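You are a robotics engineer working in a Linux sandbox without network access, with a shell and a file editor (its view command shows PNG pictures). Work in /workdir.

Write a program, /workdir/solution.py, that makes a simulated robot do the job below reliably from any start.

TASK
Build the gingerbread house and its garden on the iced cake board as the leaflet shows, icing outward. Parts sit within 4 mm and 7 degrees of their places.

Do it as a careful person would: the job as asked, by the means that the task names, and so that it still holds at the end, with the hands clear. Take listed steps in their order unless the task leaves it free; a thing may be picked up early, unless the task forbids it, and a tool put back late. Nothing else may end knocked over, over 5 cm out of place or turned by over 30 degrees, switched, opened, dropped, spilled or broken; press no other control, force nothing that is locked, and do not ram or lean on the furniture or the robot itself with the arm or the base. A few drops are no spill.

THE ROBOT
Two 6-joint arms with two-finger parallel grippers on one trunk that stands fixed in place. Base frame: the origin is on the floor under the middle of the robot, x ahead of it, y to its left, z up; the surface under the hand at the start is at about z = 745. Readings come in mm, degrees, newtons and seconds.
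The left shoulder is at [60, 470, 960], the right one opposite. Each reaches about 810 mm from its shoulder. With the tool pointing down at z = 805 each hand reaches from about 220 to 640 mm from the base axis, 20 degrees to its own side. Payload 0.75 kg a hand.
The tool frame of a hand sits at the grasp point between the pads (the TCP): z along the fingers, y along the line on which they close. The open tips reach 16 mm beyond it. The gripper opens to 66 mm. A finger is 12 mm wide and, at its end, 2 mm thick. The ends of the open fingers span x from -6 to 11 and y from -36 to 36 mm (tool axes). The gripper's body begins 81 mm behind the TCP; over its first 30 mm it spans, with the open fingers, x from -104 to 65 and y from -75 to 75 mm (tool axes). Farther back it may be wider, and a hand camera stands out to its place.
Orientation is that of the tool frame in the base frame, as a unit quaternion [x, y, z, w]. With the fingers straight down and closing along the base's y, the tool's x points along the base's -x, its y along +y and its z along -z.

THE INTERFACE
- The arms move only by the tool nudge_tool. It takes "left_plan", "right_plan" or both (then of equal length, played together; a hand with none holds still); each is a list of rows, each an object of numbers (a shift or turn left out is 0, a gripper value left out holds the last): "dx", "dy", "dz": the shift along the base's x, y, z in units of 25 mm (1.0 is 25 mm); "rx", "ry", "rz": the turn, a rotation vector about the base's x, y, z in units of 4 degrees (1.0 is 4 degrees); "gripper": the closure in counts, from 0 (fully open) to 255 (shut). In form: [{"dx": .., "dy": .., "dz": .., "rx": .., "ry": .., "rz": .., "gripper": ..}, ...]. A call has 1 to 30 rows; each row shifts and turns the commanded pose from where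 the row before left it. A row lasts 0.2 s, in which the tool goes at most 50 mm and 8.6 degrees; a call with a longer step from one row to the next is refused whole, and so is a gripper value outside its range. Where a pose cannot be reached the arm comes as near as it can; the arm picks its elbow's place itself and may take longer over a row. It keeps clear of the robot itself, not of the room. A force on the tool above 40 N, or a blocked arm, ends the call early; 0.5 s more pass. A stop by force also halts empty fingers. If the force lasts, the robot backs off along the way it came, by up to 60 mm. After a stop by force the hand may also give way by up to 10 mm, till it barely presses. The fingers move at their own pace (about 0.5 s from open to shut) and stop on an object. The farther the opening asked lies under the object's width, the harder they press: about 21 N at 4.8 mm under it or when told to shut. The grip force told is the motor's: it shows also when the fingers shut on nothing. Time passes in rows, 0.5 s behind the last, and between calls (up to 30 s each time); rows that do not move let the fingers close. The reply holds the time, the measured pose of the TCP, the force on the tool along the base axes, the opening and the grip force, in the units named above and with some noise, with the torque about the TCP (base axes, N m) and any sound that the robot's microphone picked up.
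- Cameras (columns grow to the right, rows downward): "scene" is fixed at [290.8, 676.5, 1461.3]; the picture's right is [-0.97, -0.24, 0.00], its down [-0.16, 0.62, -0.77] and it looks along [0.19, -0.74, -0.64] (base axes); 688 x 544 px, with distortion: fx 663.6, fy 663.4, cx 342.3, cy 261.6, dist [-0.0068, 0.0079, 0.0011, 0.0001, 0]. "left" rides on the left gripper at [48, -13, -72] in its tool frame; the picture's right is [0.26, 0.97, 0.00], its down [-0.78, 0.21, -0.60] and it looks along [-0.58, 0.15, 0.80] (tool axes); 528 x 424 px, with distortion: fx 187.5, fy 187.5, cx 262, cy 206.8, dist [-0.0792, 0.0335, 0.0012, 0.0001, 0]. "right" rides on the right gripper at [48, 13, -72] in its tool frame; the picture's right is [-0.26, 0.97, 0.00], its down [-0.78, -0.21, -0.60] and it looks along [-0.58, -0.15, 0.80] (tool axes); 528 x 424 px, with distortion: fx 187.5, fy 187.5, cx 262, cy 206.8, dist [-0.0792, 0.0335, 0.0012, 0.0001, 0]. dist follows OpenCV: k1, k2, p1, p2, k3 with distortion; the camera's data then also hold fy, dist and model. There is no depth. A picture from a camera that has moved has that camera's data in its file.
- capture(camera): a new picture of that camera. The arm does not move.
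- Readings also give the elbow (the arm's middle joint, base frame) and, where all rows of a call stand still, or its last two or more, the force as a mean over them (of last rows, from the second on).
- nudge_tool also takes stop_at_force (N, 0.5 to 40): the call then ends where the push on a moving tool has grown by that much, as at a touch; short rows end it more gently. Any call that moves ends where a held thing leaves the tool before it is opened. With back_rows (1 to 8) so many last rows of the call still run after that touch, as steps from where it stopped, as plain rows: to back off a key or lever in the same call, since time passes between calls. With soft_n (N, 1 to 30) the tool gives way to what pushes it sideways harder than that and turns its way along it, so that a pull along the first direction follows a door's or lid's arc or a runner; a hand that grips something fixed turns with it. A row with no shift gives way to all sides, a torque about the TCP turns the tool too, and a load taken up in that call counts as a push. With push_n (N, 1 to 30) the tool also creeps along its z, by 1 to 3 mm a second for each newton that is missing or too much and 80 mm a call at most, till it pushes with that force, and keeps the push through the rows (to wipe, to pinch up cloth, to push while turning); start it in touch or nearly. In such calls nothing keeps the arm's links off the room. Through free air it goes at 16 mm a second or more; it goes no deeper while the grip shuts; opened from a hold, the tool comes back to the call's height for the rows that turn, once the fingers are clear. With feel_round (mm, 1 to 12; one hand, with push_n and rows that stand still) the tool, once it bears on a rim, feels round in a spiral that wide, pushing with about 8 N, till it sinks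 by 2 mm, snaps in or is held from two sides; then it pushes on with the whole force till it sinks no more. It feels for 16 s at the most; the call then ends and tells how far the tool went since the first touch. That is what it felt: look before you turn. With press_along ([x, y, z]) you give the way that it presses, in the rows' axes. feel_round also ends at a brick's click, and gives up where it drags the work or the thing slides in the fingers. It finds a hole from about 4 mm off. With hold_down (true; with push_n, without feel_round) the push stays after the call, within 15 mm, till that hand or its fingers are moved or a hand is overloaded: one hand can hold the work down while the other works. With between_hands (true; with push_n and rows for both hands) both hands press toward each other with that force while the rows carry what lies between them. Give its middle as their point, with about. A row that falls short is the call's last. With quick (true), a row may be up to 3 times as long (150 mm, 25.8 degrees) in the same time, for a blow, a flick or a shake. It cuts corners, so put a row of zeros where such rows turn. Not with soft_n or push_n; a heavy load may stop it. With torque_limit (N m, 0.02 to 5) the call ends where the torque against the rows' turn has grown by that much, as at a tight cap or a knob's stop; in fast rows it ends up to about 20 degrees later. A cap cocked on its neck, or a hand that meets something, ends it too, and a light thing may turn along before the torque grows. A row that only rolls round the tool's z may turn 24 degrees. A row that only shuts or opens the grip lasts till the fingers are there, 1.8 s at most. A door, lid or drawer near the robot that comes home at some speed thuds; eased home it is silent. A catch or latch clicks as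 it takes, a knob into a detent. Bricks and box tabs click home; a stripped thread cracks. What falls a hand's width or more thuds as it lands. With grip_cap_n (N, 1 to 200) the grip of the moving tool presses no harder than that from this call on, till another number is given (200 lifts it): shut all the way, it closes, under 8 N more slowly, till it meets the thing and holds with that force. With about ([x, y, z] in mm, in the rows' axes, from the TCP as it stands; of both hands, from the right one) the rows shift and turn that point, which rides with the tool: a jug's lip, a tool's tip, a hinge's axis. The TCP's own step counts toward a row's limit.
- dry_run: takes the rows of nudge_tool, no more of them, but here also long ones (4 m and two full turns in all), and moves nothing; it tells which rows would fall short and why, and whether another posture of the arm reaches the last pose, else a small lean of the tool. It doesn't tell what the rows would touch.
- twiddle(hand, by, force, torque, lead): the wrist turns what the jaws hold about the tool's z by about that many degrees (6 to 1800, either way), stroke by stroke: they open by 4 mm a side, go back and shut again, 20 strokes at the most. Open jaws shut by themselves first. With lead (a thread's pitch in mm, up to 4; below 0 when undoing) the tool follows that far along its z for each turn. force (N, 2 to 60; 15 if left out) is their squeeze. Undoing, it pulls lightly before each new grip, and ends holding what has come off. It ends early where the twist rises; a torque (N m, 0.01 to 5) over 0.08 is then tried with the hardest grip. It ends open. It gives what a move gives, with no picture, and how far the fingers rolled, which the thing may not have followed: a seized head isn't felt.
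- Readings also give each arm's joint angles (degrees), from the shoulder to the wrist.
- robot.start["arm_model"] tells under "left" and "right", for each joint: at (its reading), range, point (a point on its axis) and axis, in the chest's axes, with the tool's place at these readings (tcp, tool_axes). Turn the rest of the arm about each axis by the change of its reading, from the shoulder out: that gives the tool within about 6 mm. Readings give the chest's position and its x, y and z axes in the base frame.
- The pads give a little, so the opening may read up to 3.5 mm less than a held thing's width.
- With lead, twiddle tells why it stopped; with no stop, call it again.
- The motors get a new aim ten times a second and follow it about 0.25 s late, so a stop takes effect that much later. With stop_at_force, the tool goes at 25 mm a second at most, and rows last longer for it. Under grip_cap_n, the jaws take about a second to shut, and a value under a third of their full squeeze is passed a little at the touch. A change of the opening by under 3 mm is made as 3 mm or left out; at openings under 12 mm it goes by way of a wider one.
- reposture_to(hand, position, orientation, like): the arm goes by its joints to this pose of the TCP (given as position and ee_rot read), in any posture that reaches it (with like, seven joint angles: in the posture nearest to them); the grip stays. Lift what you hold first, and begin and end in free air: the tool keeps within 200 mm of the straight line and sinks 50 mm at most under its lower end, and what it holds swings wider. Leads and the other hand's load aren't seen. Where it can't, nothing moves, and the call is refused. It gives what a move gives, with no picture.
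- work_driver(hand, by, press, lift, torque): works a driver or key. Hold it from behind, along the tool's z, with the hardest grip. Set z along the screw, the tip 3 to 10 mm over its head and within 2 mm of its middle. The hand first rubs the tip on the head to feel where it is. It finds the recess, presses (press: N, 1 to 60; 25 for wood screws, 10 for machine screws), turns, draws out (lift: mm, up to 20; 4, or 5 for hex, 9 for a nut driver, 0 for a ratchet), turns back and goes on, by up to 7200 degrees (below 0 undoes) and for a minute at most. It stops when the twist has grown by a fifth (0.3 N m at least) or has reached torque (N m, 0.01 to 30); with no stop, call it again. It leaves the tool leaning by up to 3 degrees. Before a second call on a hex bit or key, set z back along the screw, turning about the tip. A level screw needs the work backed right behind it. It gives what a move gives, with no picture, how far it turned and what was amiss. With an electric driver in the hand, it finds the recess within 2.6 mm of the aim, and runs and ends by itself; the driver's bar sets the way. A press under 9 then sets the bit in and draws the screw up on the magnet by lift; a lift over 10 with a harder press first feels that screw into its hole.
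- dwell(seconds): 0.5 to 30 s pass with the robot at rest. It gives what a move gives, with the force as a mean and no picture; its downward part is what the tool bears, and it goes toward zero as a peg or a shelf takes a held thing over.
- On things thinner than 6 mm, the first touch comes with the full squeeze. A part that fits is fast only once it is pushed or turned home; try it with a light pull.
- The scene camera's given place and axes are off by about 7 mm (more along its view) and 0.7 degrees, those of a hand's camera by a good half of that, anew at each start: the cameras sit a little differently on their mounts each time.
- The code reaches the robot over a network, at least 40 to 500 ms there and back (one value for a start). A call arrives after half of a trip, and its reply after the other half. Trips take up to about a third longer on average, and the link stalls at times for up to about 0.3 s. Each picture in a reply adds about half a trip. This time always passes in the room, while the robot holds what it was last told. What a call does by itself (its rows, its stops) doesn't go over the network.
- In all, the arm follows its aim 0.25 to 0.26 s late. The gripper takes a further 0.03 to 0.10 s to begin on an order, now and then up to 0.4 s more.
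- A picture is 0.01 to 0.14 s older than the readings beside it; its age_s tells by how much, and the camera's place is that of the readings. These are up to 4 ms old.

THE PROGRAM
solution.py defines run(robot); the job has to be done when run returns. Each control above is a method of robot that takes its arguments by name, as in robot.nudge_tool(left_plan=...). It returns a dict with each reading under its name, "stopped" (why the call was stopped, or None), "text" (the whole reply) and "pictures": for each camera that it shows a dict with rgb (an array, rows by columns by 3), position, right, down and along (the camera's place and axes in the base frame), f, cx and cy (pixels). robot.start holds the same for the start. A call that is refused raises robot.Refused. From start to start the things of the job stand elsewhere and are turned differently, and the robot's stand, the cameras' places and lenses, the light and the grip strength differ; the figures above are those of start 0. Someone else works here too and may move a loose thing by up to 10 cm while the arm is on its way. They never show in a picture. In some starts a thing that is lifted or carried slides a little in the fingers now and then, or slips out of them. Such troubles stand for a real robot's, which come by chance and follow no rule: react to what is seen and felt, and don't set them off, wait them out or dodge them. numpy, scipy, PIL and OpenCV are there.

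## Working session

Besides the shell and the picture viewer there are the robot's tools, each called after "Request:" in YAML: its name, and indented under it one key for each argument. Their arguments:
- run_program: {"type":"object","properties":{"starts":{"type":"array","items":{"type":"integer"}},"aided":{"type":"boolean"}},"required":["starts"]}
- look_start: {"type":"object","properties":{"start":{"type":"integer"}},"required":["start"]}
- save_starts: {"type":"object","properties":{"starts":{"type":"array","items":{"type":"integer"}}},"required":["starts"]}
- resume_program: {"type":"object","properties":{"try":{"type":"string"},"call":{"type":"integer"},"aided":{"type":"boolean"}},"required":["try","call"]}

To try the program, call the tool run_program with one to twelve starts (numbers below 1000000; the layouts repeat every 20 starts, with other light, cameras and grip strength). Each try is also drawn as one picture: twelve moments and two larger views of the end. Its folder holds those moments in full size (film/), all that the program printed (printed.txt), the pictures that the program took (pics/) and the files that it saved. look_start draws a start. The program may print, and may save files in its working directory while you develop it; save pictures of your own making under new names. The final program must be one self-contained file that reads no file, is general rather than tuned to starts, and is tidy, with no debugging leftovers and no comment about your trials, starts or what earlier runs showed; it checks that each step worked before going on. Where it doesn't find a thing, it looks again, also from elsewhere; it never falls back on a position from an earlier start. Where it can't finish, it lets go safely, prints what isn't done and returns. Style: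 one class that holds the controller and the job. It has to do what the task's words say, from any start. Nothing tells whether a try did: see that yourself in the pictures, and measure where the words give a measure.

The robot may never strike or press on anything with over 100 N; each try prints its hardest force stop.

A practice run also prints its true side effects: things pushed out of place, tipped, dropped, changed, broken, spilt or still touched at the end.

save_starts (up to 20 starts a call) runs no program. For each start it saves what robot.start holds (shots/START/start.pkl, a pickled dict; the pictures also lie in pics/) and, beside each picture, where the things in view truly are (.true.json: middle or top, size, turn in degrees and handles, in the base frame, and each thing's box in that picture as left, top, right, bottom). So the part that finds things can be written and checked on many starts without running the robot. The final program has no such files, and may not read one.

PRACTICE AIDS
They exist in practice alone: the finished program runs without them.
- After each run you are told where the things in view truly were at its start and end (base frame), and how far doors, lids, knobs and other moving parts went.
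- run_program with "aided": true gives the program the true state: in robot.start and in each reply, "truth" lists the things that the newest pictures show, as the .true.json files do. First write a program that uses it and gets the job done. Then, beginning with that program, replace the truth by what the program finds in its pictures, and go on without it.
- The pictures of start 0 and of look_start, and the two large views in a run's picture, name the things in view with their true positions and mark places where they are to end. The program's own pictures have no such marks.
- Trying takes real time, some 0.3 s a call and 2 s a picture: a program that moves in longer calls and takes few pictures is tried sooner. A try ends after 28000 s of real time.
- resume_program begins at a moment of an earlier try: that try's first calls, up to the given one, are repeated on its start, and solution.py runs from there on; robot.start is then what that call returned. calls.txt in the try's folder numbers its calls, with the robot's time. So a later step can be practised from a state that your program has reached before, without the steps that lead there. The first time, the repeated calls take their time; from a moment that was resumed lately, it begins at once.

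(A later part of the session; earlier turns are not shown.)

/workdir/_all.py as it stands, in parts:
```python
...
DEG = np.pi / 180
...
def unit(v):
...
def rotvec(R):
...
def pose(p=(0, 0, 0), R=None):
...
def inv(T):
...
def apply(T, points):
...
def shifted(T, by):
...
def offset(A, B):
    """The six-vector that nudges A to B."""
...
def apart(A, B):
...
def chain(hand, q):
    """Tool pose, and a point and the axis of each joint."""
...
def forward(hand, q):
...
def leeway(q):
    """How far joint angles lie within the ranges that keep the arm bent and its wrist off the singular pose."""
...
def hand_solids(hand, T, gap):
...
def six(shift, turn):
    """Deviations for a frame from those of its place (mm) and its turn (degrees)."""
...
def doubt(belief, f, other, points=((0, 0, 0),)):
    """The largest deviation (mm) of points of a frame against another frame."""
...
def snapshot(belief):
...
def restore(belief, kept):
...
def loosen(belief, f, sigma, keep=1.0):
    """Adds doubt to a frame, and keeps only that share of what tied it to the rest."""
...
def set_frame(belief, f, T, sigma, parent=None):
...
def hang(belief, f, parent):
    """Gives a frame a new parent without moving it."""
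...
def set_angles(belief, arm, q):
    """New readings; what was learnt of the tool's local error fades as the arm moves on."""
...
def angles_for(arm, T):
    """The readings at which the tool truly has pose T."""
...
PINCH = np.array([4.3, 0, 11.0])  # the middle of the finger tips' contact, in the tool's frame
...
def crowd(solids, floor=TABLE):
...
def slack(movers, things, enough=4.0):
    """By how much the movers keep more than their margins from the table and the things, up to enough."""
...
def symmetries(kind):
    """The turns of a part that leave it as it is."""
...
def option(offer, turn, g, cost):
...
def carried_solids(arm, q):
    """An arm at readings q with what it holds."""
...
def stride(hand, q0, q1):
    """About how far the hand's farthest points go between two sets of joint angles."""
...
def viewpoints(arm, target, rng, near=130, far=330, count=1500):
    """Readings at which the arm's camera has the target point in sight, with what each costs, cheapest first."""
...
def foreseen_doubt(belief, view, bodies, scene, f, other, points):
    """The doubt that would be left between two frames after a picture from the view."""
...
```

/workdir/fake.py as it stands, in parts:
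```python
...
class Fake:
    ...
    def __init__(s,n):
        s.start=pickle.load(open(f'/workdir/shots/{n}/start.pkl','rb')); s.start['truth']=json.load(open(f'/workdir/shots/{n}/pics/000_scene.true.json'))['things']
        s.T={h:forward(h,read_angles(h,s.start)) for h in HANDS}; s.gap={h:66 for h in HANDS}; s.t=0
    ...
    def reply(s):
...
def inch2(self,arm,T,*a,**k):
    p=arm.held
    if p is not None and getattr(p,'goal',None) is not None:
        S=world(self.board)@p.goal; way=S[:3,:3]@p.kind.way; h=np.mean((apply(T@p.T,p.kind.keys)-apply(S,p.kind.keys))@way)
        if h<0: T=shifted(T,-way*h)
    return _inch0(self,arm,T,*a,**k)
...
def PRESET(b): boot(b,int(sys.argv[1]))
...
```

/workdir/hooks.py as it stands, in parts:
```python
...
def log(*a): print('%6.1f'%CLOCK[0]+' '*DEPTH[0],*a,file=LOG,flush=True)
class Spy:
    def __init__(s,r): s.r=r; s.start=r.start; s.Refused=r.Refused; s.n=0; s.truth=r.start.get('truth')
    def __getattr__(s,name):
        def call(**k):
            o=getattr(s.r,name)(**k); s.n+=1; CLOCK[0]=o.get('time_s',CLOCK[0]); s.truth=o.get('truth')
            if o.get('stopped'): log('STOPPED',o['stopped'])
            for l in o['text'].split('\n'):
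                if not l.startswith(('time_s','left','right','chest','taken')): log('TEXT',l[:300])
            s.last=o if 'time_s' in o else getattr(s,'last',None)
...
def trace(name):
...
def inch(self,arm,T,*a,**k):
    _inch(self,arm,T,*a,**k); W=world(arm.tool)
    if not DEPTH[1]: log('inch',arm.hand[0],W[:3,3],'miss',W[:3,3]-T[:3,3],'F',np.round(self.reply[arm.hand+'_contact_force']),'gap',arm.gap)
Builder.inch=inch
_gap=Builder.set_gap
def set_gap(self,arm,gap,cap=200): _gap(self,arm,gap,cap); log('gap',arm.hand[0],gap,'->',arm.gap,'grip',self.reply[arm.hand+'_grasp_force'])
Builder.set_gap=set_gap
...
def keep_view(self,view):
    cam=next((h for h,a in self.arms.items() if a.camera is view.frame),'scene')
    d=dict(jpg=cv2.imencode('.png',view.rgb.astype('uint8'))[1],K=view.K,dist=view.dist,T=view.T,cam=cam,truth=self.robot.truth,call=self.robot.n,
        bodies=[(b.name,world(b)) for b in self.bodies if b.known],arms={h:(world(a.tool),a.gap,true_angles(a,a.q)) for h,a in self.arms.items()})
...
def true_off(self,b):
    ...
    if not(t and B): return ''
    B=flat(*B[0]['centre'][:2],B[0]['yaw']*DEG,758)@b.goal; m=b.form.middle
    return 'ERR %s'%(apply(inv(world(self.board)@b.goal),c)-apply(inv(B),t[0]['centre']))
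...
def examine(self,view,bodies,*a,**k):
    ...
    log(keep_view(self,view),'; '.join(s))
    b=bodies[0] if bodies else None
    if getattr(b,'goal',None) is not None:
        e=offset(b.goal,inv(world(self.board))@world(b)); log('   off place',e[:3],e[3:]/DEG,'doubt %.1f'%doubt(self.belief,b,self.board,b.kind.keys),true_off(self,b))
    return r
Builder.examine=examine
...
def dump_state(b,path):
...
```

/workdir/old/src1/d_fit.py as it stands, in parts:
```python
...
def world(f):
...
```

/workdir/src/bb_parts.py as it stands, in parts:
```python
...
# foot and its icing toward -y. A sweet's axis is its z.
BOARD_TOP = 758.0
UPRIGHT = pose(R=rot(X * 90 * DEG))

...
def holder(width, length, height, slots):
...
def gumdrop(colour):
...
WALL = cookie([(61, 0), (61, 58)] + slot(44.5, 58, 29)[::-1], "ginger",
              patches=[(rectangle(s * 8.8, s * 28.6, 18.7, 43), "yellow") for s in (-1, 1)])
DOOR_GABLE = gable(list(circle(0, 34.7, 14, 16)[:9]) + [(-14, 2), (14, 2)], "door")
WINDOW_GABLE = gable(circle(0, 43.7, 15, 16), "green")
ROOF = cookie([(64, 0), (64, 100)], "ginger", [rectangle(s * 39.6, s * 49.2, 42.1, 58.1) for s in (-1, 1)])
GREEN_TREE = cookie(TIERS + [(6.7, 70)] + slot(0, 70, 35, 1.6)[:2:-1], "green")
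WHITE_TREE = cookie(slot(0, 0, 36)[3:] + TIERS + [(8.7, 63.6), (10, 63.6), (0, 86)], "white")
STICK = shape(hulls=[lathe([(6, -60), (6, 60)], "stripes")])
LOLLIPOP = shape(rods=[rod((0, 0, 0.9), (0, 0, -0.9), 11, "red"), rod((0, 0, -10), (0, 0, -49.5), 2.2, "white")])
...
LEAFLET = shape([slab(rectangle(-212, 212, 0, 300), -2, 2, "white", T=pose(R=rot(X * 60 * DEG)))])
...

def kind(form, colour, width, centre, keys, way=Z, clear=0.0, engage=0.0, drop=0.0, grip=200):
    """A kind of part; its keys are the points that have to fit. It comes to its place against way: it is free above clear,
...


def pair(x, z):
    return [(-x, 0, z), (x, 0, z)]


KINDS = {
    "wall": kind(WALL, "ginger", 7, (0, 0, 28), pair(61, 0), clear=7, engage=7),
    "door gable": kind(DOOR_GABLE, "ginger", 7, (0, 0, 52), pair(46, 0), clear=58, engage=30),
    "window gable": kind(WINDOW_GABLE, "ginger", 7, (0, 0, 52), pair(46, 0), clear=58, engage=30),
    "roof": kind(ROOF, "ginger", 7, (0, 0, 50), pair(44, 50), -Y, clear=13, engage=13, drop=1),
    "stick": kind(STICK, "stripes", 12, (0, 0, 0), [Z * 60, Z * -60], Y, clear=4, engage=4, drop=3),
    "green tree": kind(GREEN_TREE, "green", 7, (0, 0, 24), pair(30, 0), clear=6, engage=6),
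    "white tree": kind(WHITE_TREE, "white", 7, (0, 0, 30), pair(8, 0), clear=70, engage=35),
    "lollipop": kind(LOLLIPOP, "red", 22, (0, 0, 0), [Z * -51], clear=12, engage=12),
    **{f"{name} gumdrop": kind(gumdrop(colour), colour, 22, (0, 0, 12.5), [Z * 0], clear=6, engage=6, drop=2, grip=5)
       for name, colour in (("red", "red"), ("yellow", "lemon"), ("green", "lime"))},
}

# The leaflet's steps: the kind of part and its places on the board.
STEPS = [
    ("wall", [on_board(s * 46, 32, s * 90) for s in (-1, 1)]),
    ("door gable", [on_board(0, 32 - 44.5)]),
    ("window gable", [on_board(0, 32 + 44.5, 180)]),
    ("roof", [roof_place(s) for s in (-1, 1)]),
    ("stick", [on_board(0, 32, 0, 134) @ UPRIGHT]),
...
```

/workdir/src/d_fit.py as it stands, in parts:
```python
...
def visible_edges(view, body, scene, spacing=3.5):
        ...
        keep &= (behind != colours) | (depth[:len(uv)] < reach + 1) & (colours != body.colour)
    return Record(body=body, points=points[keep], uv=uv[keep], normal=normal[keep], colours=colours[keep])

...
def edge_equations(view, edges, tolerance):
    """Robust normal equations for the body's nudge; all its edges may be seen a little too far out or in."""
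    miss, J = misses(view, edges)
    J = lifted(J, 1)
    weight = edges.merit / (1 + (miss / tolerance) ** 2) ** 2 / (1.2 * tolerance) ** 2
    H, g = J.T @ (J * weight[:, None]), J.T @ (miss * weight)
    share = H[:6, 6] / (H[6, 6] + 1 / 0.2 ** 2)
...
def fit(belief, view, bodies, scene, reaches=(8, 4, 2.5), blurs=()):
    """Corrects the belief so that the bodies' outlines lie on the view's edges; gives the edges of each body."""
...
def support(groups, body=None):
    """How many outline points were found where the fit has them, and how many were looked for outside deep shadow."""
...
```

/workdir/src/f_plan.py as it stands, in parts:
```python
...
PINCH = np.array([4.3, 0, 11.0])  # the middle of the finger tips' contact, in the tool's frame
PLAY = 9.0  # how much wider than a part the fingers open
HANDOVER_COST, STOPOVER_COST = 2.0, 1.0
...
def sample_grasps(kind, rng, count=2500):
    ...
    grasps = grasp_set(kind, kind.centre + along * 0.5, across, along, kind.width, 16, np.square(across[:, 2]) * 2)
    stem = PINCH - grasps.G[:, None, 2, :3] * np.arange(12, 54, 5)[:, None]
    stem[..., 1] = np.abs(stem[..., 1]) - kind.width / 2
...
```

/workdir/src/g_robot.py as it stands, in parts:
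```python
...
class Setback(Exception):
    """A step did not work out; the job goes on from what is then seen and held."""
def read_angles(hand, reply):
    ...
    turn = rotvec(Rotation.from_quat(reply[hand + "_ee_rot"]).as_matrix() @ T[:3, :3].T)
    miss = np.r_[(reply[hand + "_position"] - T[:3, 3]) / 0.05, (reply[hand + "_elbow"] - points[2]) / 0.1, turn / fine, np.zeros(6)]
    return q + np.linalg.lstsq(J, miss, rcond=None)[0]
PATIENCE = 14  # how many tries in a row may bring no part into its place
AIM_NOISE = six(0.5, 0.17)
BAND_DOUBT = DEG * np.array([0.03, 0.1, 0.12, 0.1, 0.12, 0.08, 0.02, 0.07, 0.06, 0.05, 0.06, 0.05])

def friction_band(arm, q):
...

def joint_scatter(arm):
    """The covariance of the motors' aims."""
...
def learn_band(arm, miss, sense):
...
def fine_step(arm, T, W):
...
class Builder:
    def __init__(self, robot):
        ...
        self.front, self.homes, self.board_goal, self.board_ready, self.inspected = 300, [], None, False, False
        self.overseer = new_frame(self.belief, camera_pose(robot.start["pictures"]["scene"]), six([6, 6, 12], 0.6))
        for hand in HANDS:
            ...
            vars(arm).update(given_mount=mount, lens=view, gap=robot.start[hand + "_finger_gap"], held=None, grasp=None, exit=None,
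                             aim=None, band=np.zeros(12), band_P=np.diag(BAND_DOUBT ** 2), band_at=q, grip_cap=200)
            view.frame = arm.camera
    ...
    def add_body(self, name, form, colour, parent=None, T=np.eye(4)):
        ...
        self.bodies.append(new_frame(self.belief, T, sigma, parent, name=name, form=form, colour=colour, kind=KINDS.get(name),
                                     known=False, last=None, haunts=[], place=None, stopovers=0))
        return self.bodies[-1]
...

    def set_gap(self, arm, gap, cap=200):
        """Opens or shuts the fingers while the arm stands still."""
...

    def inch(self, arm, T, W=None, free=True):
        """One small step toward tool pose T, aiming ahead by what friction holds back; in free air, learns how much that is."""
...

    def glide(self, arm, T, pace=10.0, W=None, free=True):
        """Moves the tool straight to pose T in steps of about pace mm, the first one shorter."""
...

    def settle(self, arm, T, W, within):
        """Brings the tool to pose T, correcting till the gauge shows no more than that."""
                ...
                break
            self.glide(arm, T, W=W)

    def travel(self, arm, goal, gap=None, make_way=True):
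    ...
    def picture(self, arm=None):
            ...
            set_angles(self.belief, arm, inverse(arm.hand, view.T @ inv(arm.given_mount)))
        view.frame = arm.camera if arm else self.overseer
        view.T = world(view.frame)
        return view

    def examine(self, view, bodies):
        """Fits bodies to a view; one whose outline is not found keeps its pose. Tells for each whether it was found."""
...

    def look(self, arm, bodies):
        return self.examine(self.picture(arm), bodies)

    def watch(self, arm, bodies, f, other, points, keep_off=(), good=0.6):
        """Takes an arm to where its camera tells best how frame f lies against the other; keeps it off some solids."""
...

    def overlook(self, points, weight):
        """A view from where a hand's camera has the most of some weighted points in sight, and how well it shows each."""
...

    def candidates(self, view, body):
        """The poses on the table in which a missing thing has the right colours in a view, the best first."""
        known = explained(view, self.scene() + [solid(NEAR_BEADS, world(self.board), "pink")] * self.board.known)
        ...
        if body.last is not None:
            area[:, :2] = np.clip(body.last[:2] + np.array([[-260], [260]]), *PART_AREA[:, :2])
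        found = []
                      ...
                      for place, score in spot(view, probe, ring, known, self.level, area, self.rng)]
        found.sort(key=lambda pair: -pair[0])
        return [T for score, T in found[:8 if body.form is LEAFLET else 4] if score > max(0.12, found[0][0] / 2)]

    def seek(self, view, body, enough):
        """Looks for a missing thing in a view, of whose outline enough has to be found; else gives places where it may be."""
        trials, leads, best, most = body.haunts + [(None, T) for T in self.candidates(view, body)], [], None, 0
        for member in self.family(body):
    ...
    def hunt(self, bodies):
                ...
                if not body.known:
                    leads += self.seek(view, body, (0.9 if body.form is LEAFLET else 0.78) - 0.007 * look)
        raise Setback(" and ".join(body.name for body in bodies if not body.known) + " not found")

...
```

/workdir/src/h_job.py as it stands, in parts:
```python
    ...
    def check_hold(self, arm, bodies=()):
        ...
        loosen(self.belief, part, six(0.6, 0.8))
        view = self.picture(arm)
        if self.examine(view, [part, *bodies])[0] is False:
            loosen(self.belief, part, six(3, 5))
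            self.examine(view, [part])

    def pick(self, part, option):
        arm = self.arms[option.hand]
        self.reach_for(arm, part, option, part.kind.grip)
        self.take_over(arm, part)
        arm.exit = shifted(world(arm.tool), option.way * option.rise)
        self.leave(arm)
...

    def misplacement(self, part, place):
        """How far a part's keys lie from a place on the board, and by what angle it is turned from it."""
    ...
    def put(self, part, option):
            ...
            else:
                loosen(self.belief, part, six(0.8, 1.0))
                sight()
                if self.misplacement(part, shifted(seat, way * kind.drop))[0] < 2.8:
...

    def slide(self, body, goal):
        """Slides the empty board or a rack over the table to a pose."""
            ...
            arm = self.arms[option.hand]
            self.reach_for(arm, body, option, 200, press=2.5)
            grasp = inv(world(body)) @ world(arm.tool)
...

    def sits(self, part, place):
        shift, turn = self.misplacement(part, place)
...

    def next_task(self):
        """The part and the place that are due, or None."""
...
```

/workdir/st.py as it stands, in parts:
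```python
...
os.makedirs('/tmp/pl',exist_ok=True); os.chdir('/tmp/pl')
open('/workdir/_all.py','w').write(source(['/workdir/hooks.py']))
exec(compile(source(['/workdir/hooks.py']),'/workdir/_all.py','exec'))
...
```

```bash
cd /workdir; python - <<'E'
import re
def sub(path,old,new,count=1):
    s=open(path).read()
    assert s.count(old)>=1,(path,old[:60])
    assert count!=1 or s.count(old)==1,('multi',path,old[:60])
    open(path,'w').write(s.replace(old,new))
open('ed.py','w').write('''def sub(path,old,new,count=1):
    path='/workdir/'+path; s=open(path).read()
    assert s.count(old)>=1,(path,old[:60])
    assert count!=1 or s.count(old)==1,('multi',path,old[:60])
    open(path,'w').write(s.replace(old,new))
def swap(path,start,end,new):
    "replaces from start up to (not including) end"
    path='/workdir/'+path; s=open(path).read(); i=s.index(start); j=s.index(end,i+1) if end else len(s)
    open(path,'w').write(s[:i]+new+s[j:])
''')
from ed import *
# ---- fit: each straight edge has an error of its own
sub('src/d_fit.py',"""    return Record(body=body, points=points[keep], uv=uv[keep], normal=normal[keep], colours=colours[keep])""",
"""    return Record(body=body, points=points[keep], uv=uv[keep], normal=normal[keep], colours=colours[keep], segment=which[keep],
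                  bias=np.hypot(0.3, 0.25 * view.K[0, 0] / reach[keep]))""")
sub('src/d_fit.py','''    """Robust normal equations for the body's nudge; all its edges may be seen a little too far out or in."""''',
'''    """Robust normal equations for the body's nudge; its edges may be seen a little too far out or in, each and all together."""''')
sub('src/d_fit.py',"""    weight = edges.merit / (1 + (miss / tolerance) ** 2) ** 2 / (1.2 * tolerance) ** 2
""","""    weight = edges.merit / ((0.8 * tolerance) ** 2 + np.bincount(edges.segment, edges.merit)[edges.segment] * edges.bias ** 2)
    weight /= (1 + (miss / tolerance) ** 2) ** 2
""")
# ---- kinds
swap('src/bb_parts.py','def kind(','def pair(','''def kind(form, colour, width, centre, keys, way=Z, clear=0.0, engage=0.0, play=1.4, push=0.0, drop=0.0, grip=16):
    """A kind of part; its keys are the points that have to fit. It comes to its place against way: it is free above clear, is
    guided below engage if it is no more than play aside, may be pushed with push (N) and is let go at drop above its seat.
    It is gripped across width with a force of grip."""
    return Record(form=form, colour=colour, width=width, centre=np.array(centre, float), keys=np.array(keys, float), way=way,
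                  clear=clear, engage=engage, play=np.array(play), push=push, drop=drop, grip=grip)


''')
swap('src/bb_parts.py','KINDS = {','# The leaflet\'s steps','''KINDS = {
    "wall": kind(WALL, "ginger", 7, (0, 0, 28), pair(61, 0), clear=7, engage=7, push=5),
    "door gable": kind(DOOR_GABLE, "ginger", 7, (0, 0, 52), pair(46, 0), clear=58, engage=30, play=1.8, push=5),
    "window gable": kind(WINDOW_GABLE, "ginger", 7, (0, 0, 52), pair(46, 0), clear=58, engage=30, play=1.8, push=5),
    "roof": kind(ROOF, "ginger", 7, (0, 0, 50), pair(44, 50), -Y, clear=13, engage=13, play=(1.2, 1, 3.5), push=2.5),
    "stick": kind(STICK, "stripes", 12, (0, 0, 0), [Z * 60, Z * -60], Y, clear=4, engage=4, play=3, drop=3),
    "green tree": kind(GREEN_TREE, "green", 7, (0, 0, 24), pair(30, 0), clear=6, engage=6, push=5),
    "white tree": kind(WHITE_TREE, "white", 7, (0, 0, 30), pair(8, 0), clear=70, engage=35, play=1.8, push=2.5),
    "lollipop": kind(LOLLIPOP, "red", 22, (0, 0, 0), [Z * -51], clear=12, engage=12, grip=20),
    **{f"{name} gumdrop": kind(gumdrop(colour), colour, 22, (0, 0, 12.5), [Z * 0], clear=6, engage=6, play=2, grip=5)
       for name, colour in (("red", "red"), ("yellow", "lemon"), ("green", "lime"))},
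}

''')
# ---- moving
sub('src/g_robot.py','''AIM_NOISE = six(0.5, 0.17)
''','''STIFFNESS = 1000.0 * np.array([43, 265, 227, 25, 37, 10])  # of the joints, in N mm per radian
AIM_NOISE = six(0.5, 0.17)
''')
swap('src/g_robot.py','    def inch(','    def glide(','''    def inch(self, arm, T, W=None, free=True, give=0):
        """One small step toward tool pose T, aiming ahead by what friction holds back and by what the joints are to give.
        In free air it learns how much the friction is, and stops at anything in the way."""
        start, step = arm.q, fine_step(arm, T, gauge(T, [PINCH], np.zeros(3)) if W is None else W)
        if leeway(start + step).min() < -7 * DEG:
            raise Setback(f"the {arm.hand} arm does not reach")
        sense = np.sign(step) * (np.abs(step) > 0.025 * DEG)
        goal, (middle, half) = start + step * np.abs(sense), friction_band(arm, start)
        self.take_aim(arm, goal - middle + half * sense + give)
        if free and apart(forward(arm.hand, goal), forward(arm.hand, arm.q))[0] > 8:
            self.rest(arm)
            raise Setback(f"something is in the way of the {arm.hand} hand")
        learn_band(arm, arm.q - goal, sense * (np.abs(step) > 0.05 * DEG) * free)

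''')
sub('src/g_robot.py','''def joint_scatter(arm):''','''def yielding(arm, point, force):
    """By how much the joints give way as the hand presses on a point with a force."""
    _, points, axes = chain(arm.hand, arm.q)
    return np.cross(axes, point - points) @ force / STIFFNESS


def joint_scatter(arm):''')
# ---- seeing
swap('src/g_robot.py','    def examine(','    def look(','''    def freedom(self, body):
        """By how much a thing may have shifted unseen: in the fingers, on what bears it, or not at all in its place."""
        upright = np.abs(world(body)[2, :3]) > 0.9
        if self.holder(body):
            return six(3, 5)
        return six(np.where(upright, 0.5, 6), np.where(upright, 4, 0.3)) * (body.place is None)

    def examine(self, view, bodies):
        """Fits bodies to a view. One whose outline is not found is sought farther round; failing that, it keeps its pose.
        Tells for each whether it was found, or None if it is out of sight."""
        verdicts, bodies, astray = {}, list(bodies), None
        for body in bodies:
            loosen(self.belief, body, self.freedom(body) * 0.04 * (body.parent is None))
        while bodies:
            kept = snapshot(self.belief)
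            wide = [id(body) in (astray or ()) for body in bodies]
            for body in itertools.compress(bodies, wide):
                loosen(self.belief, body, self.freedom(body))
            view.T = world(view.frame)
            spread = max(doubt(self.belief, body, view.frame, body.form.box) * view.K[0, 0]
                         / np.linalg.norm(apply(world(body), body.form.middle) - view.T[:3, 3]) for body in bodies)
            blurs = [blur for blur in (10, 7, 5, 3.5, 2.5, 1.5) if blur < spread] if spread > 4 else ()
            groups = fit(self.belief, view, bodies, self.scene, (8, 4, 2.5) if spread > 1.5 else (4, 2.5), blurs)
            spare = []
            for body, widely in zip(bodies, wide):
                good, sought = body.sighting = support(groups, body)
                spare.append(good / sought - (0.65 if widely else 0.5) if sought >= 10 else -1 * widely)
                verdicts[id(body)] = None if sought < 10 and not widely else bool(spare[-1] >= 0)
            if min(spare) >= 0:
                break
            restore(self.belief, kept)
            if astray is None:
                astray = [id(body) for body, left in zip(bodies, spare) if left < 0 and self.freedom(body).any()]
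                if astray:
                    continue
            del bodies[int(np.argmin(spare))]
        view.T = world(view.frame)
        return list(verdicts.values())

''')
sub('src/g_robot.py','''        view.frame = arm.camera if arm else self.overseer
''','''        else:
            loosen(self.belief, self.overseer, six(0.3, 0.02))
        view.frame = arm.camera if arm else self.overseer
''')
swap('src/g_robot.py','    def watch(','    def overlook(','''    def watch(self, arm, bodies, f, other, points, keep_off=(), good=0.6, anew=False):
        """Takes an arm to where its camera tells best how frame f lies against the other; keeps it off some solids."""
        def left_at(q):
            kept, before = snapshot(self.belief), arm.q
            set_angles(self.belief, arm, q)
            left = foreseen_doubt(self.belief, arm.lens, bodies, self.scene(), f, other, points)
            arm.q = before
            restore(self.belief, kept)
            return left

        things = crowd(self.obstacles(arm).solids + list(keep_off))
        target = apply(world(f), np.mean(points, 0))
        choices = [(left_at(arm.q) / good + 10 * anew, arm.q)] if slack(carried_solids(arm, arm.q), things, 20) >= 20 else []
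        if not choices or choices[0][0] > 1:
            for rank, (q, cost) in enumerate(viewpoints(arm, target, self.rng)):
                if all(stride(arm.hand, p, q) > 90 for _, p in choices) and slack(carried_solids(arm, q), things, 28) >= 28:
                    choices.append((left_at(q) / good + 0.05 * cost, q))
                if len(choices) > 14 or rank > 150 and len(choices) > 4:
                    break
        if not choices:
            raise Setback(f"no place for the {arm.hand} camera")
        q = min(choices, key=lambda choice: choice[0])[1]
        if q is not arm.q:
            self.travel(arm, q, make_way=False)

''')
# ---- finding
sub('src/g_robot.py','''known=False, last=None, haunts=[], place=None, stopovers=0))''','''known=False, last=None, haunts=[], ghosts=[], misses=0, place=None, seat=None, stopovers=0))''')
sub('src/g_robot.py','''    def candidates(self, view, body):
        """The poses on the table in which a missing thing has the right colours in a view, the best first."""''','''    def candidates(self, view, body, reach):
        """The poses on the table, within reach of its last place, in which a missing thing has the right colours in a view."""''')
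sub('src/g_robot.py','''np.array([[-260], [260]])''','''np.array([[-reach], [reach]])''')
sub('src/g_robot.py','''        found.sort(key=lambda pair: -pair[0])
        return [T''','''        found = sorted((pair for pair in found if all(apart(pair[1], T)[0] > 40 for T in body.ghosts)), key=lambda pair: -pair[0])
        return [T''')
sub('src/g_robot.py','''    def seek(self, view, body, enough):''','''    def seek(self, view, body, enough, reach):''')
sub('src/g_robot.py','''self.candidates(view, body)], [], None, 0''','''self.candidates(view, body, reach)], [], None, 0''')
sub('src/g_robot.py','''                    leads += self.seek(view, body, (0.9 if body.form is LEAFLET else 0.78) - 0.007 * look)
''','''                    body.ghosts = body.ghosts if look < 14 else []
                    leads += self.seek(view, body, (0.9 if body.form is LEAFLET else 0.78) - 0.007 * look, 125 + 2 * look ** 2)
''')
# ---- handling
sub('src/h_job.py','''        view = self.picture(arm)
        if self.examine(view, [part, *bodies])[0] is False:
            loosen(self.belief, part, six(3, 5))
            self.examine(view, [part])
''','''        self.look(arm, [part, *bodies])
''')
sub('src/h_job.py','''        self.reach_for(arm, part, option, part.kind.grip)
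        self.take_over(arm, part)
        arm.exit''','''        part.misses += 1
        if part.misses > 3:
            self.lose(part)
            part.ghosts, part.haunts, part.misses = part.ghosts + [world(part)], [], 0
            raise Setback(f"that was not the {part.name}")
        self.reach_for(arm, part, option, part.kind.grip)
        self.take_over(arm, part)
        part.misses = 0
        arm.exit''')
sub('src/h_job.py','self.reach_for(arm, body, option, 200, press=2.5)','self.reach_for(arm, body, option, 25, press=2.5)')
swap('src/h_job.py','    def misplacement(','    def slide(','''    def standing(self, part, seat):
        """How high a part's keys stand above a seat on the board, how far aside (in the seat's axes), and its angle to the seat."""
        D = inv(world(self.board) @ seat) @ world(part)
        D = min((D @ turn for turn in symmetries(part.kind)), key=lambda T: -np.trace(T))
        off, way = np.mean(apply(D, part.kind.keys) - part.kind.keys, 0), part.kind.way
        angle = np.linalg.norm(rotvec(D[:3, :3])) if part.form.slabs else np.arccos(min(D[2, 2], 1))
        return Record(height=off @ way, aside=off - way * (off @ way), angle=angle)

    def sits(self, part, seat, drop=0):
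        stands = self.standing(part, seat)
        return abs(stands.height - drop + 0.7) < 3.2 and np.linalg.norm(stands.aside) < 5 and stands.angle < 6 * DEG

    def over_seat(self, part, height, aside=0):
        """The tool's pose that holds a part at a height above its seat."""
        return world(self.board) @ part.seat @ pose(part.kind.way * height + aside) @ inv(part.T)

    def sight(self, part, base, cameras):
        """Sees anew how a part stands to the board and to the parts in their places; tells whether each camera found it."""
        for body in base[1:]:
            if body.place is not None:
                set_frame(self.belief, body, body.place, six(0.7, 0.4), self.board)
        loosen(self.belief, part, six(0.7, 1.0))
        loosen(self.belief, self.board, six([0.8, 0.8, 0.2], [0.05, 0.05, 0.4]))
        found, boards = zip(*[self.look(camera, [part] + base)[:2] for camera in cameras])
        if False in boards and True not in boards:
            self.lose(self.board)
            raise Setback("the board is not where it was")
        return found

    def lower(self, part, stop, aside, W):
        """Takes a part down to a height; where it is held back, it is pushed straight along its way. Tells whether it got there."""
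        arm, kind, force = self.holder(part), part.kind, 0
        way = (world(self.board) @ part.seat)[:3, :3] @ kind.way
        while (before := self.standing(part, part.seat).height) > stop + 1:
            step = 1.5 if force else min(max(before - stop, 3), 8 if kind.engage + 8 < before < kind.clear - 5 else 4.5)
            give = yielding(arm, apply(world(part), kind.keys.mean(0)), -way * force)
            self.inch(arm, self.over_seat(part, before - step, aside), W, False, give)
            stands = self.standing(part, part.seat)
            if before - stands.height > 1.3:
                aside, force = stands.aside if force else aside, 0
            elif force >= kind.push or stands.height < 1.5:
                return False
            else:
                force += 2.5
        return True

    def put(self, part, option):
        """Lowers a part into its place under the eyes of all cameras, and lets it go there.
        Where it does not go in, it is tried wherever the place is then most likely to be."""
        arm, kind, part.seat = self.holder(part), part.kind, option.seat
        spotter, way = self.other(arm), (world(self.board) @ part.seat)[:3, :3] @ kind.way
        self.travel(arm, angles_for(arm, self.over_seat(part, kind.clear + 22)))
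        base = [self.board] + [body for body in self.company(part, kind.clear + 90)[1:] if body.parent is self.board]
        self.check_hold(arm, base)
        arm.exit, part.haunts = self.over_seat(part, kind.clear + 22), [(self.board, part.seat)]
        self.glide(arm, self.over_seat(part, kind.clear + 8))
        guesses, down = SCATTER @ np.eye(3)[kind.way == 0], False
        for attempt in range(18):
            self.rest(arm)
            if not self.grips(arm):
                raise Setback(f"the {part.name} has slipped out")
            if attempt % 6 == 0:
                loosen(self.belief, part, six([2, 0.5, 2] if part.form.slabs else 1, [1, 2.5, 1] if part.form.slabs else 3))
                self.look(arm, [part] + base)
                way_in = [s for rise in (0, kind.clear) for s in hand_solids(arm.hand, self.over_seat(part, rise), 30)]
                self.watch(spotter, [part] + base, part, self.board, kind.keys, way_in, anew=attempt > 0)
                odds = (1 + np.sum(guesses ** 2, 1) / 4) ** -2
            self.sight(part, base, (spotter, None, arm))
            stands = self.standing(part, part.seat)
            if attempt and self.sits(part, part.seat, kind.drop):
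                break
            hover = stands.height if attempt else kind.clear + 3
            if attempt and not down:
                hover += 4.5
                odds = odds * (1 - 0.92 * np.exp(-np.sum(((guesses - stands.aside) / kind.play) ** 4, 1)))
                self.inch(arm, shifted(world(arm.tool), way * 5), free=False)
            chance = np.exp(-np.sum(((guesses[:, None] - guesses) / kind.play) ** 2, 2)) @ odds
            aside = guesses[np.argmax(chance)] if stands.height > kind.engage - 5 else 0
            W = gauge(world(arm.tool), apply(part.T, kind.keys), way)
            self.settle(arm, self.over_seat(part, hover, aside), W, 0.85 if hover < kind.engage + 12 else 1.2, hover > kind.clear)
            down = self.lower(part, kind.engage + 3.5 if hover > kind.engage + 12 else kind.drop or -3, aside, W)
        else:
            raise Setback(f"the {part.name} does not go in")
        hang(self.belief, part, self.board)
        part.T = shifted(part.T, -part.seat[:3, :3] @ kind.way * kind.drop)
        self.let_go(arm)
        loosen(self.belief, part, six(1.0, 1.2))
        found = self.sight(part, base, (spotter, None, arm))
        if False in found and True not in found:
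            self.lose(part)
        if not part.known or not self.sits(part, part.seat):
            raise Setback(f"the {part.name} does not sit in its place")
        part.place = option.place

''')
swap('src/h_job.py','    def sits(self, part, place):','    def next_task(','')
sub('src/g_robot.py','''    def settle(self, arm, T, W, within):''','''    def settle(self, arm, T, W, within, free=True):''')
sub('src/g_robot.py','''            self.glide(arm, T, W=W)
''','''            self.glide(arm, T, W=W, free=free)
''')
sub('src/g_robot.py','''STIFFNESS =''','''SCATTER = np.mgrid[-6:6.1:0.6, -6:6.1:0.6].reshape(2, -1).T  # where a place may truly be, from where it is seen
STIFFNESS =''')
sub('src/h_job.py','''            loosen(self.belief, part, six(0.8, 1.0))
        for _ in range(3):''','''            set_frame(self.belief, part, part.place, six(1.5, 2.0), self.board)
        for _ in range(3):''')
E
grep -n "misplacement\|\.sits" src/*.py hooks.py
```

```text
src/h_job.py:184:            if attempt and self.sits(part, part.seat, kind.drop):
src/h_job.py:205:        if not part.known or not self.sits(part, part.seat):
src/h_job.py:411:                    part.place = next((place for place in self.free_places(name) if self.sits(part, place)), None)
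src/h_job.py:433:                if gone or not self.sits(part, part.place):
src/h_job.py:437:            elif not self.sits(part, part.place):
```

```bash
cd /workdir; python - <<'E'
from ed import *
swap('src/g_robot.py','    def set_gap(','    def inch(','''    def set_gap(self, arm, gap, force=GRIP):
        """Opens or shuts the fingers while the arm stands still."""
        self.rest(arm)
        self.send(arm, [arm.aim] * (3 if gap else 7), gap, grip_cap_n=force)

''')
sub('src/g_robot.py',', band_at=q, grip_cap=200)',', band_at=q)')
sub('src/bb_parts.py','drop=0.0, grip=16):','drop=0.0, grip=GRIP):')
sub('src/bb_parts.py','BOARD_TOP = 758.0\n','BOARD_TOP = 758.5\nGRIP = 16  # newtons that a cookie bears well\n')
swap('src/h_job.py','    def standing(','    def over_seat(','''    def standing(self, part, seat):
        """How high a part's keys stand above a seat on the board, how far aside (in the seat's axes), and its angle to the seat."""
        D = inv(world(self.board) @ seat) @ world(part)
        D = min((D @ turn for turn in symmetries(part.kind)), key=lambda T: -np.trace(T))
        off, way = apply(D, part.kind.keys) - part.kind.keys, part.kind.way
        angle = np.linalg.norm(rotvec(D[:3, :3])) if part.form.slabs else np.arccos(min(D[2, 2], 1))
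        return Record(height=np.mean(off @ way), top=np.max(off @ way), aside=off.mean(0) * (way == 0), angle=angle)

    def sits(self, part, seat, drop=0):
        stands = self.standing(part, seat)
        return -4 < stands.top - drop < 2.8 and np.linalg.norm(stands.aside) < (3 if part.form is STICK else 5) and stands.angle < 6 * DEG

''')
sub('src/f_plan.py','''    stem = PINCH - grasps.G''','''    if kind.form is LOLLIPOP:
        grasps.cost += np.clip(grasps.G[:, 2, :3] @ unit(CAMERA - PINCH) * 8 - 5.6, 0, 1.6)
    stem = PINCH - grasps.G''')
sub('src/f_plan.py','''PLAY = 9.0''','''CAMERA = np.array([48, 0, -72.0])  # about where a hand's camera is; a lollipop's ball is not to hide its stem from there
PLAY = 9.0''')
sub('hooks.py','''def set_gap(self,arm,gap,cap=200): _gap(self,arm,gap,cap);''','''def set_gap(self,arm,gap,*a): _gap(self,arm,gap,*a);''')
sub('hooks.py','''            o=getattr(s.r,name)(**k); s.n+=1;''','''            if s.n>=CAP[0]: raise Enough()
            o=getattr(s.r,name)(**k); s.n+=1;''')
sub('hooks.py','''class Spy:''','''CAP=[10**6]
class Enough(Exception): pass
class Spy:''')
sub('hooks.py',"""not l.startswith(('time_s','left','right','chest','taken'))""","""not l.startswith(('time_s','left','right','chest','taken','stops so far'))""")
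sub('hooks.py','''    if not DEPTH[1]: log('inch',arm.hand[0],W[:3,3],'miss',W[:3,3]-T[:3,3],'F',np.round(self.reply[arm.hand+'_contact_force']),'gap',arm.gap)''',
'''    p=arm.held
    if not DEPTH[1]:
        if getattr(p,'goal',None) is not None: s=self.standing(p,p.goal); log('inch h %.1f%s'%(s.height,'P' if len(a)>2 and np.any(a[2]) else ''),'(%.1f %.1f)'%tuple(s.aside[p.kind.way==0]))
        else: log('inch',arm.hand[0],W[:3,3],'miss',W[:3,3]-T[:3,3],'F',np.round(self.reply[arm.hand+'_contact_force']),'gap',arm.gap)''')
open('/workdir/hooks.py','a').write('''
AIMS=[]
_ta=Builder.take_aim
def take_aim(self,arm,aim):
    _ta(self,arm,aim); AIMS.append((self.robot.n,arm.hand,aim,arm.q,self.reply[arm.hand+'_contact_force'],self.reply.get(arm.hand+'_wrist_torque')))
Builder.take_aim=take_aim
_sight=Builder.sight
def sight(self,part,base,cameras):
    if not os.path.exists('si%04d.pkl'%self.robot.n) and len(SI)<60: SI.append(1); dump_state(self,'si%04d.pkl'%self.robot.n)
    r=_sight(self,part,base,cameras); s=self.standing(part,part.seat)
    log('SIGHT h %.1f top %.1f (%.1f %.1f) ang %.1f doubt %.1f'%(s.height,s.top,*s.aside[part.kind.way==0],s.angle/DEG,doubt(self.belief,part,self.board,part.kind.keys)),true_off(self,part))
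    return r
SI=[]; Builder.sight=sight
import os
''')
sub('hooks.py','''    b=bodies[0] if bodies else None
    if getattr(b,'goal',None) is not None:
        e=offset(b.goal,inv(world(self.board))@world(b)); log('   off place',e[:3],e[3:]/DEG,'doubt %.1f'%doubt(self.belief,b,self.board,b.kind.keys),true_off(self,b))
''','')
sub('hooks.py',"B[0]['yaw']*DEG,758)","B[0]['yaw']*DEG,758.7)")
sub('hooks.py',"cam=cam,truth=self.robot.truth,call=self.robot.n,","cam=cam,truth=self.robot.truth,call=self.robot.n,q={h:a.q for h,a in self.arms.items()},")
import pickle
M={}
for n in range(20):
    s=pickle.load(open(f'shots/{n}/start.pkl','rb')); M[round(float(s['pictures']['scene']['position'][0]),1),round(float(s['pictures']['scene']['position'][1]),1)]=n
print(len(M))
open('exp.py','w').write('''NUMBER=%r
GARDEN=(1,7,12,16,18,19)
def run(robot):
    pickle.dump(robot.start,open('start.pkl','wb'))
    p=robot.start['pictures']['scene']['position']; n=NUMBER.get((round(float(p[0]),1),round(float(p[1]),1)))
    b=Builder(Spy(robot))
    import builtins
    said=[]
    globals()['print']=lambda *a,**k: builtins.print(*a,**k) if 'file' in k else (said.append(a[0]),log('PRINT',*a))
    if GARDEN:
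        CAP[0]=850; skip=[s for s,_ in (STEPS[:5] if n in GARDEN else STEPS[5:])]; _fp=Builder.free_places
        Builder.free_places=lambda self,name: [] if name in skip else _fp(self,name)
    else: CAP[0]=2000
    try:
        if 'PRESET' in globals(): PRESET(b)
        b.build()
    except Enough: said.append('CAP')
    except Exception: log(traceback.format_exc()); said.append('CRASH')
    pickle.dump(AIMS,open('aims.pkl','wb'))
    builtins.print(said[-1][:30],'| placed',sum(x.place is not None for x in b.bodies),'setbacks',len(said)-1,'calls',b.robot.n,'cpu %%.0f'%%time.process_time())
'''%M)
sub('fake.py',"    if p is not None and getattr(p,'goal',None) is not None:","    if p is not None and getattr(p,'goal',None) is not None and not p.kind.drop:")
E
python build.py hooks.py exp.py; (OMP_NUM_THREADS=1 timeout 550 python fake.py 1 &  OMP_NUM_THREADS=1 timeout 550 python fake.py 9; wait); grep -n "SETB\|Trace\|Error" /tmp/fake1/log.txt /tmp/fake9/log.txt | head; grep -A22 "put wall" /tmp/fake9/log.txt | head -40 | cut -c1-140
```

```text
20
2541 lines
Not in place: green tree, gree | placed 7 setbacks 0 calls 494 cpu 79
Not in place: wall, wall, door | placed 9 setbacks 1 calls 609 cpu 118
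/tmp/fake1/log.txt:21:  31.8 SETBACK0 no grasp brings the green tree to its place
 145.9 #112 put wall left
 145.9  #112 travel left 
 151.0  V13 l wall 73/73 0.0; board 180/180 0.0
 152.6  glide l 14.0 n2 miss [0.1 0.1 0. ] 0.2deg F [0 0 0] gap 7.077500000000008
 152.6  V14 l wall 73/73 0.0; board 177/177 0.0
 152.6  #117 watch right [wall,board] wall board  [?,?,?]
 152.6   #117 travel right 
 158.7  V15 r wall 41/41 0.0; board 82/82 0.0
 158.7  V16 s board 74/74 0.0
 158.7  V17 l wall 73/73 0.0; board 177/177 0.0
 158.7  SIGHT h 15.0 top 15.2 (-0.3 0.0) ang 0.2 doubt 0.7 
 160.3  glide l 5.0 n2 miss [ 0.2 -0.1  0.1] 0.3deg F [0 0 0] gap 7.077500000000008
 161.1  inch h 5.6 (-0.1 0.2)
 161.9  inch h 1.1 (-0.1 0.2)
 162.7  inch h 1.1 (-0.1 0.2)
 162.7  V18 r wall 32/32 0.0; board 78/78 0.0
 162.7  V19 s board 68/68 0.0
 162.7  V20 l wall 65/65 0.0; board 174/174 0.0
 162.7  SIGHT h 1.1 top 1.4 (-0.1 0.2) ang 0.3 doubt 0.7 
 164.0  gap l 16.0 -> 16.077500000000008 grip 0
 168.0  glide l 41.5 n5 miss [-0.1  0.1 -0. ] 0.2deg F [0 0 0] gap 16.077500000000008
 168.0  V21 r wall 36/36 0.0; board 78/78 0.0
 168.0  V22 s board 74/74 0.0
--
 191.3 #155 put wall left
 191.3  #155 travel left 
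 191.3   #155 retire right
 191.3    #155 travel right 
 210.0  V26 l wall 80/80 0.0; board 249/249 0.0; wall 50/50 0.0
 211.6  glide l 14.0 n2 miss [0.1 0.  0.1] 0.8deg F [0 0 0] gap 7.077500000000008
 211.6  V27 l wall 80/80 0.0; board 236/236 0.0; wall 62/62 0.0
 211.6  #162 watch right [wall,board,wall] wall board  [?,?,?]
 211.6   #162 travel right 
 221.6  V28 r wall 33/33 0.0; board 146/146 0.0; wall 80/80 0.0
 221.6  V29 s board 73/73 0.0
 221.6  V30 l wall 80/80 0.0; board 238/238 0.0; wall 59/59 0.0
 221.6  SIGHT h 15.0 top 15.7 (0.5 0.2) ang 0.8 doubt 0.7 
 223.2  glide l 5.1 n2 miss [ 0.5 -0.5  0.2] 1.0deg F [0 0 0] gap 7.077500000000008
 224.0  inch h 5.6 (-0.0 0.2)
 224.8  inch h 1.2 (0.0 -0.0)
```

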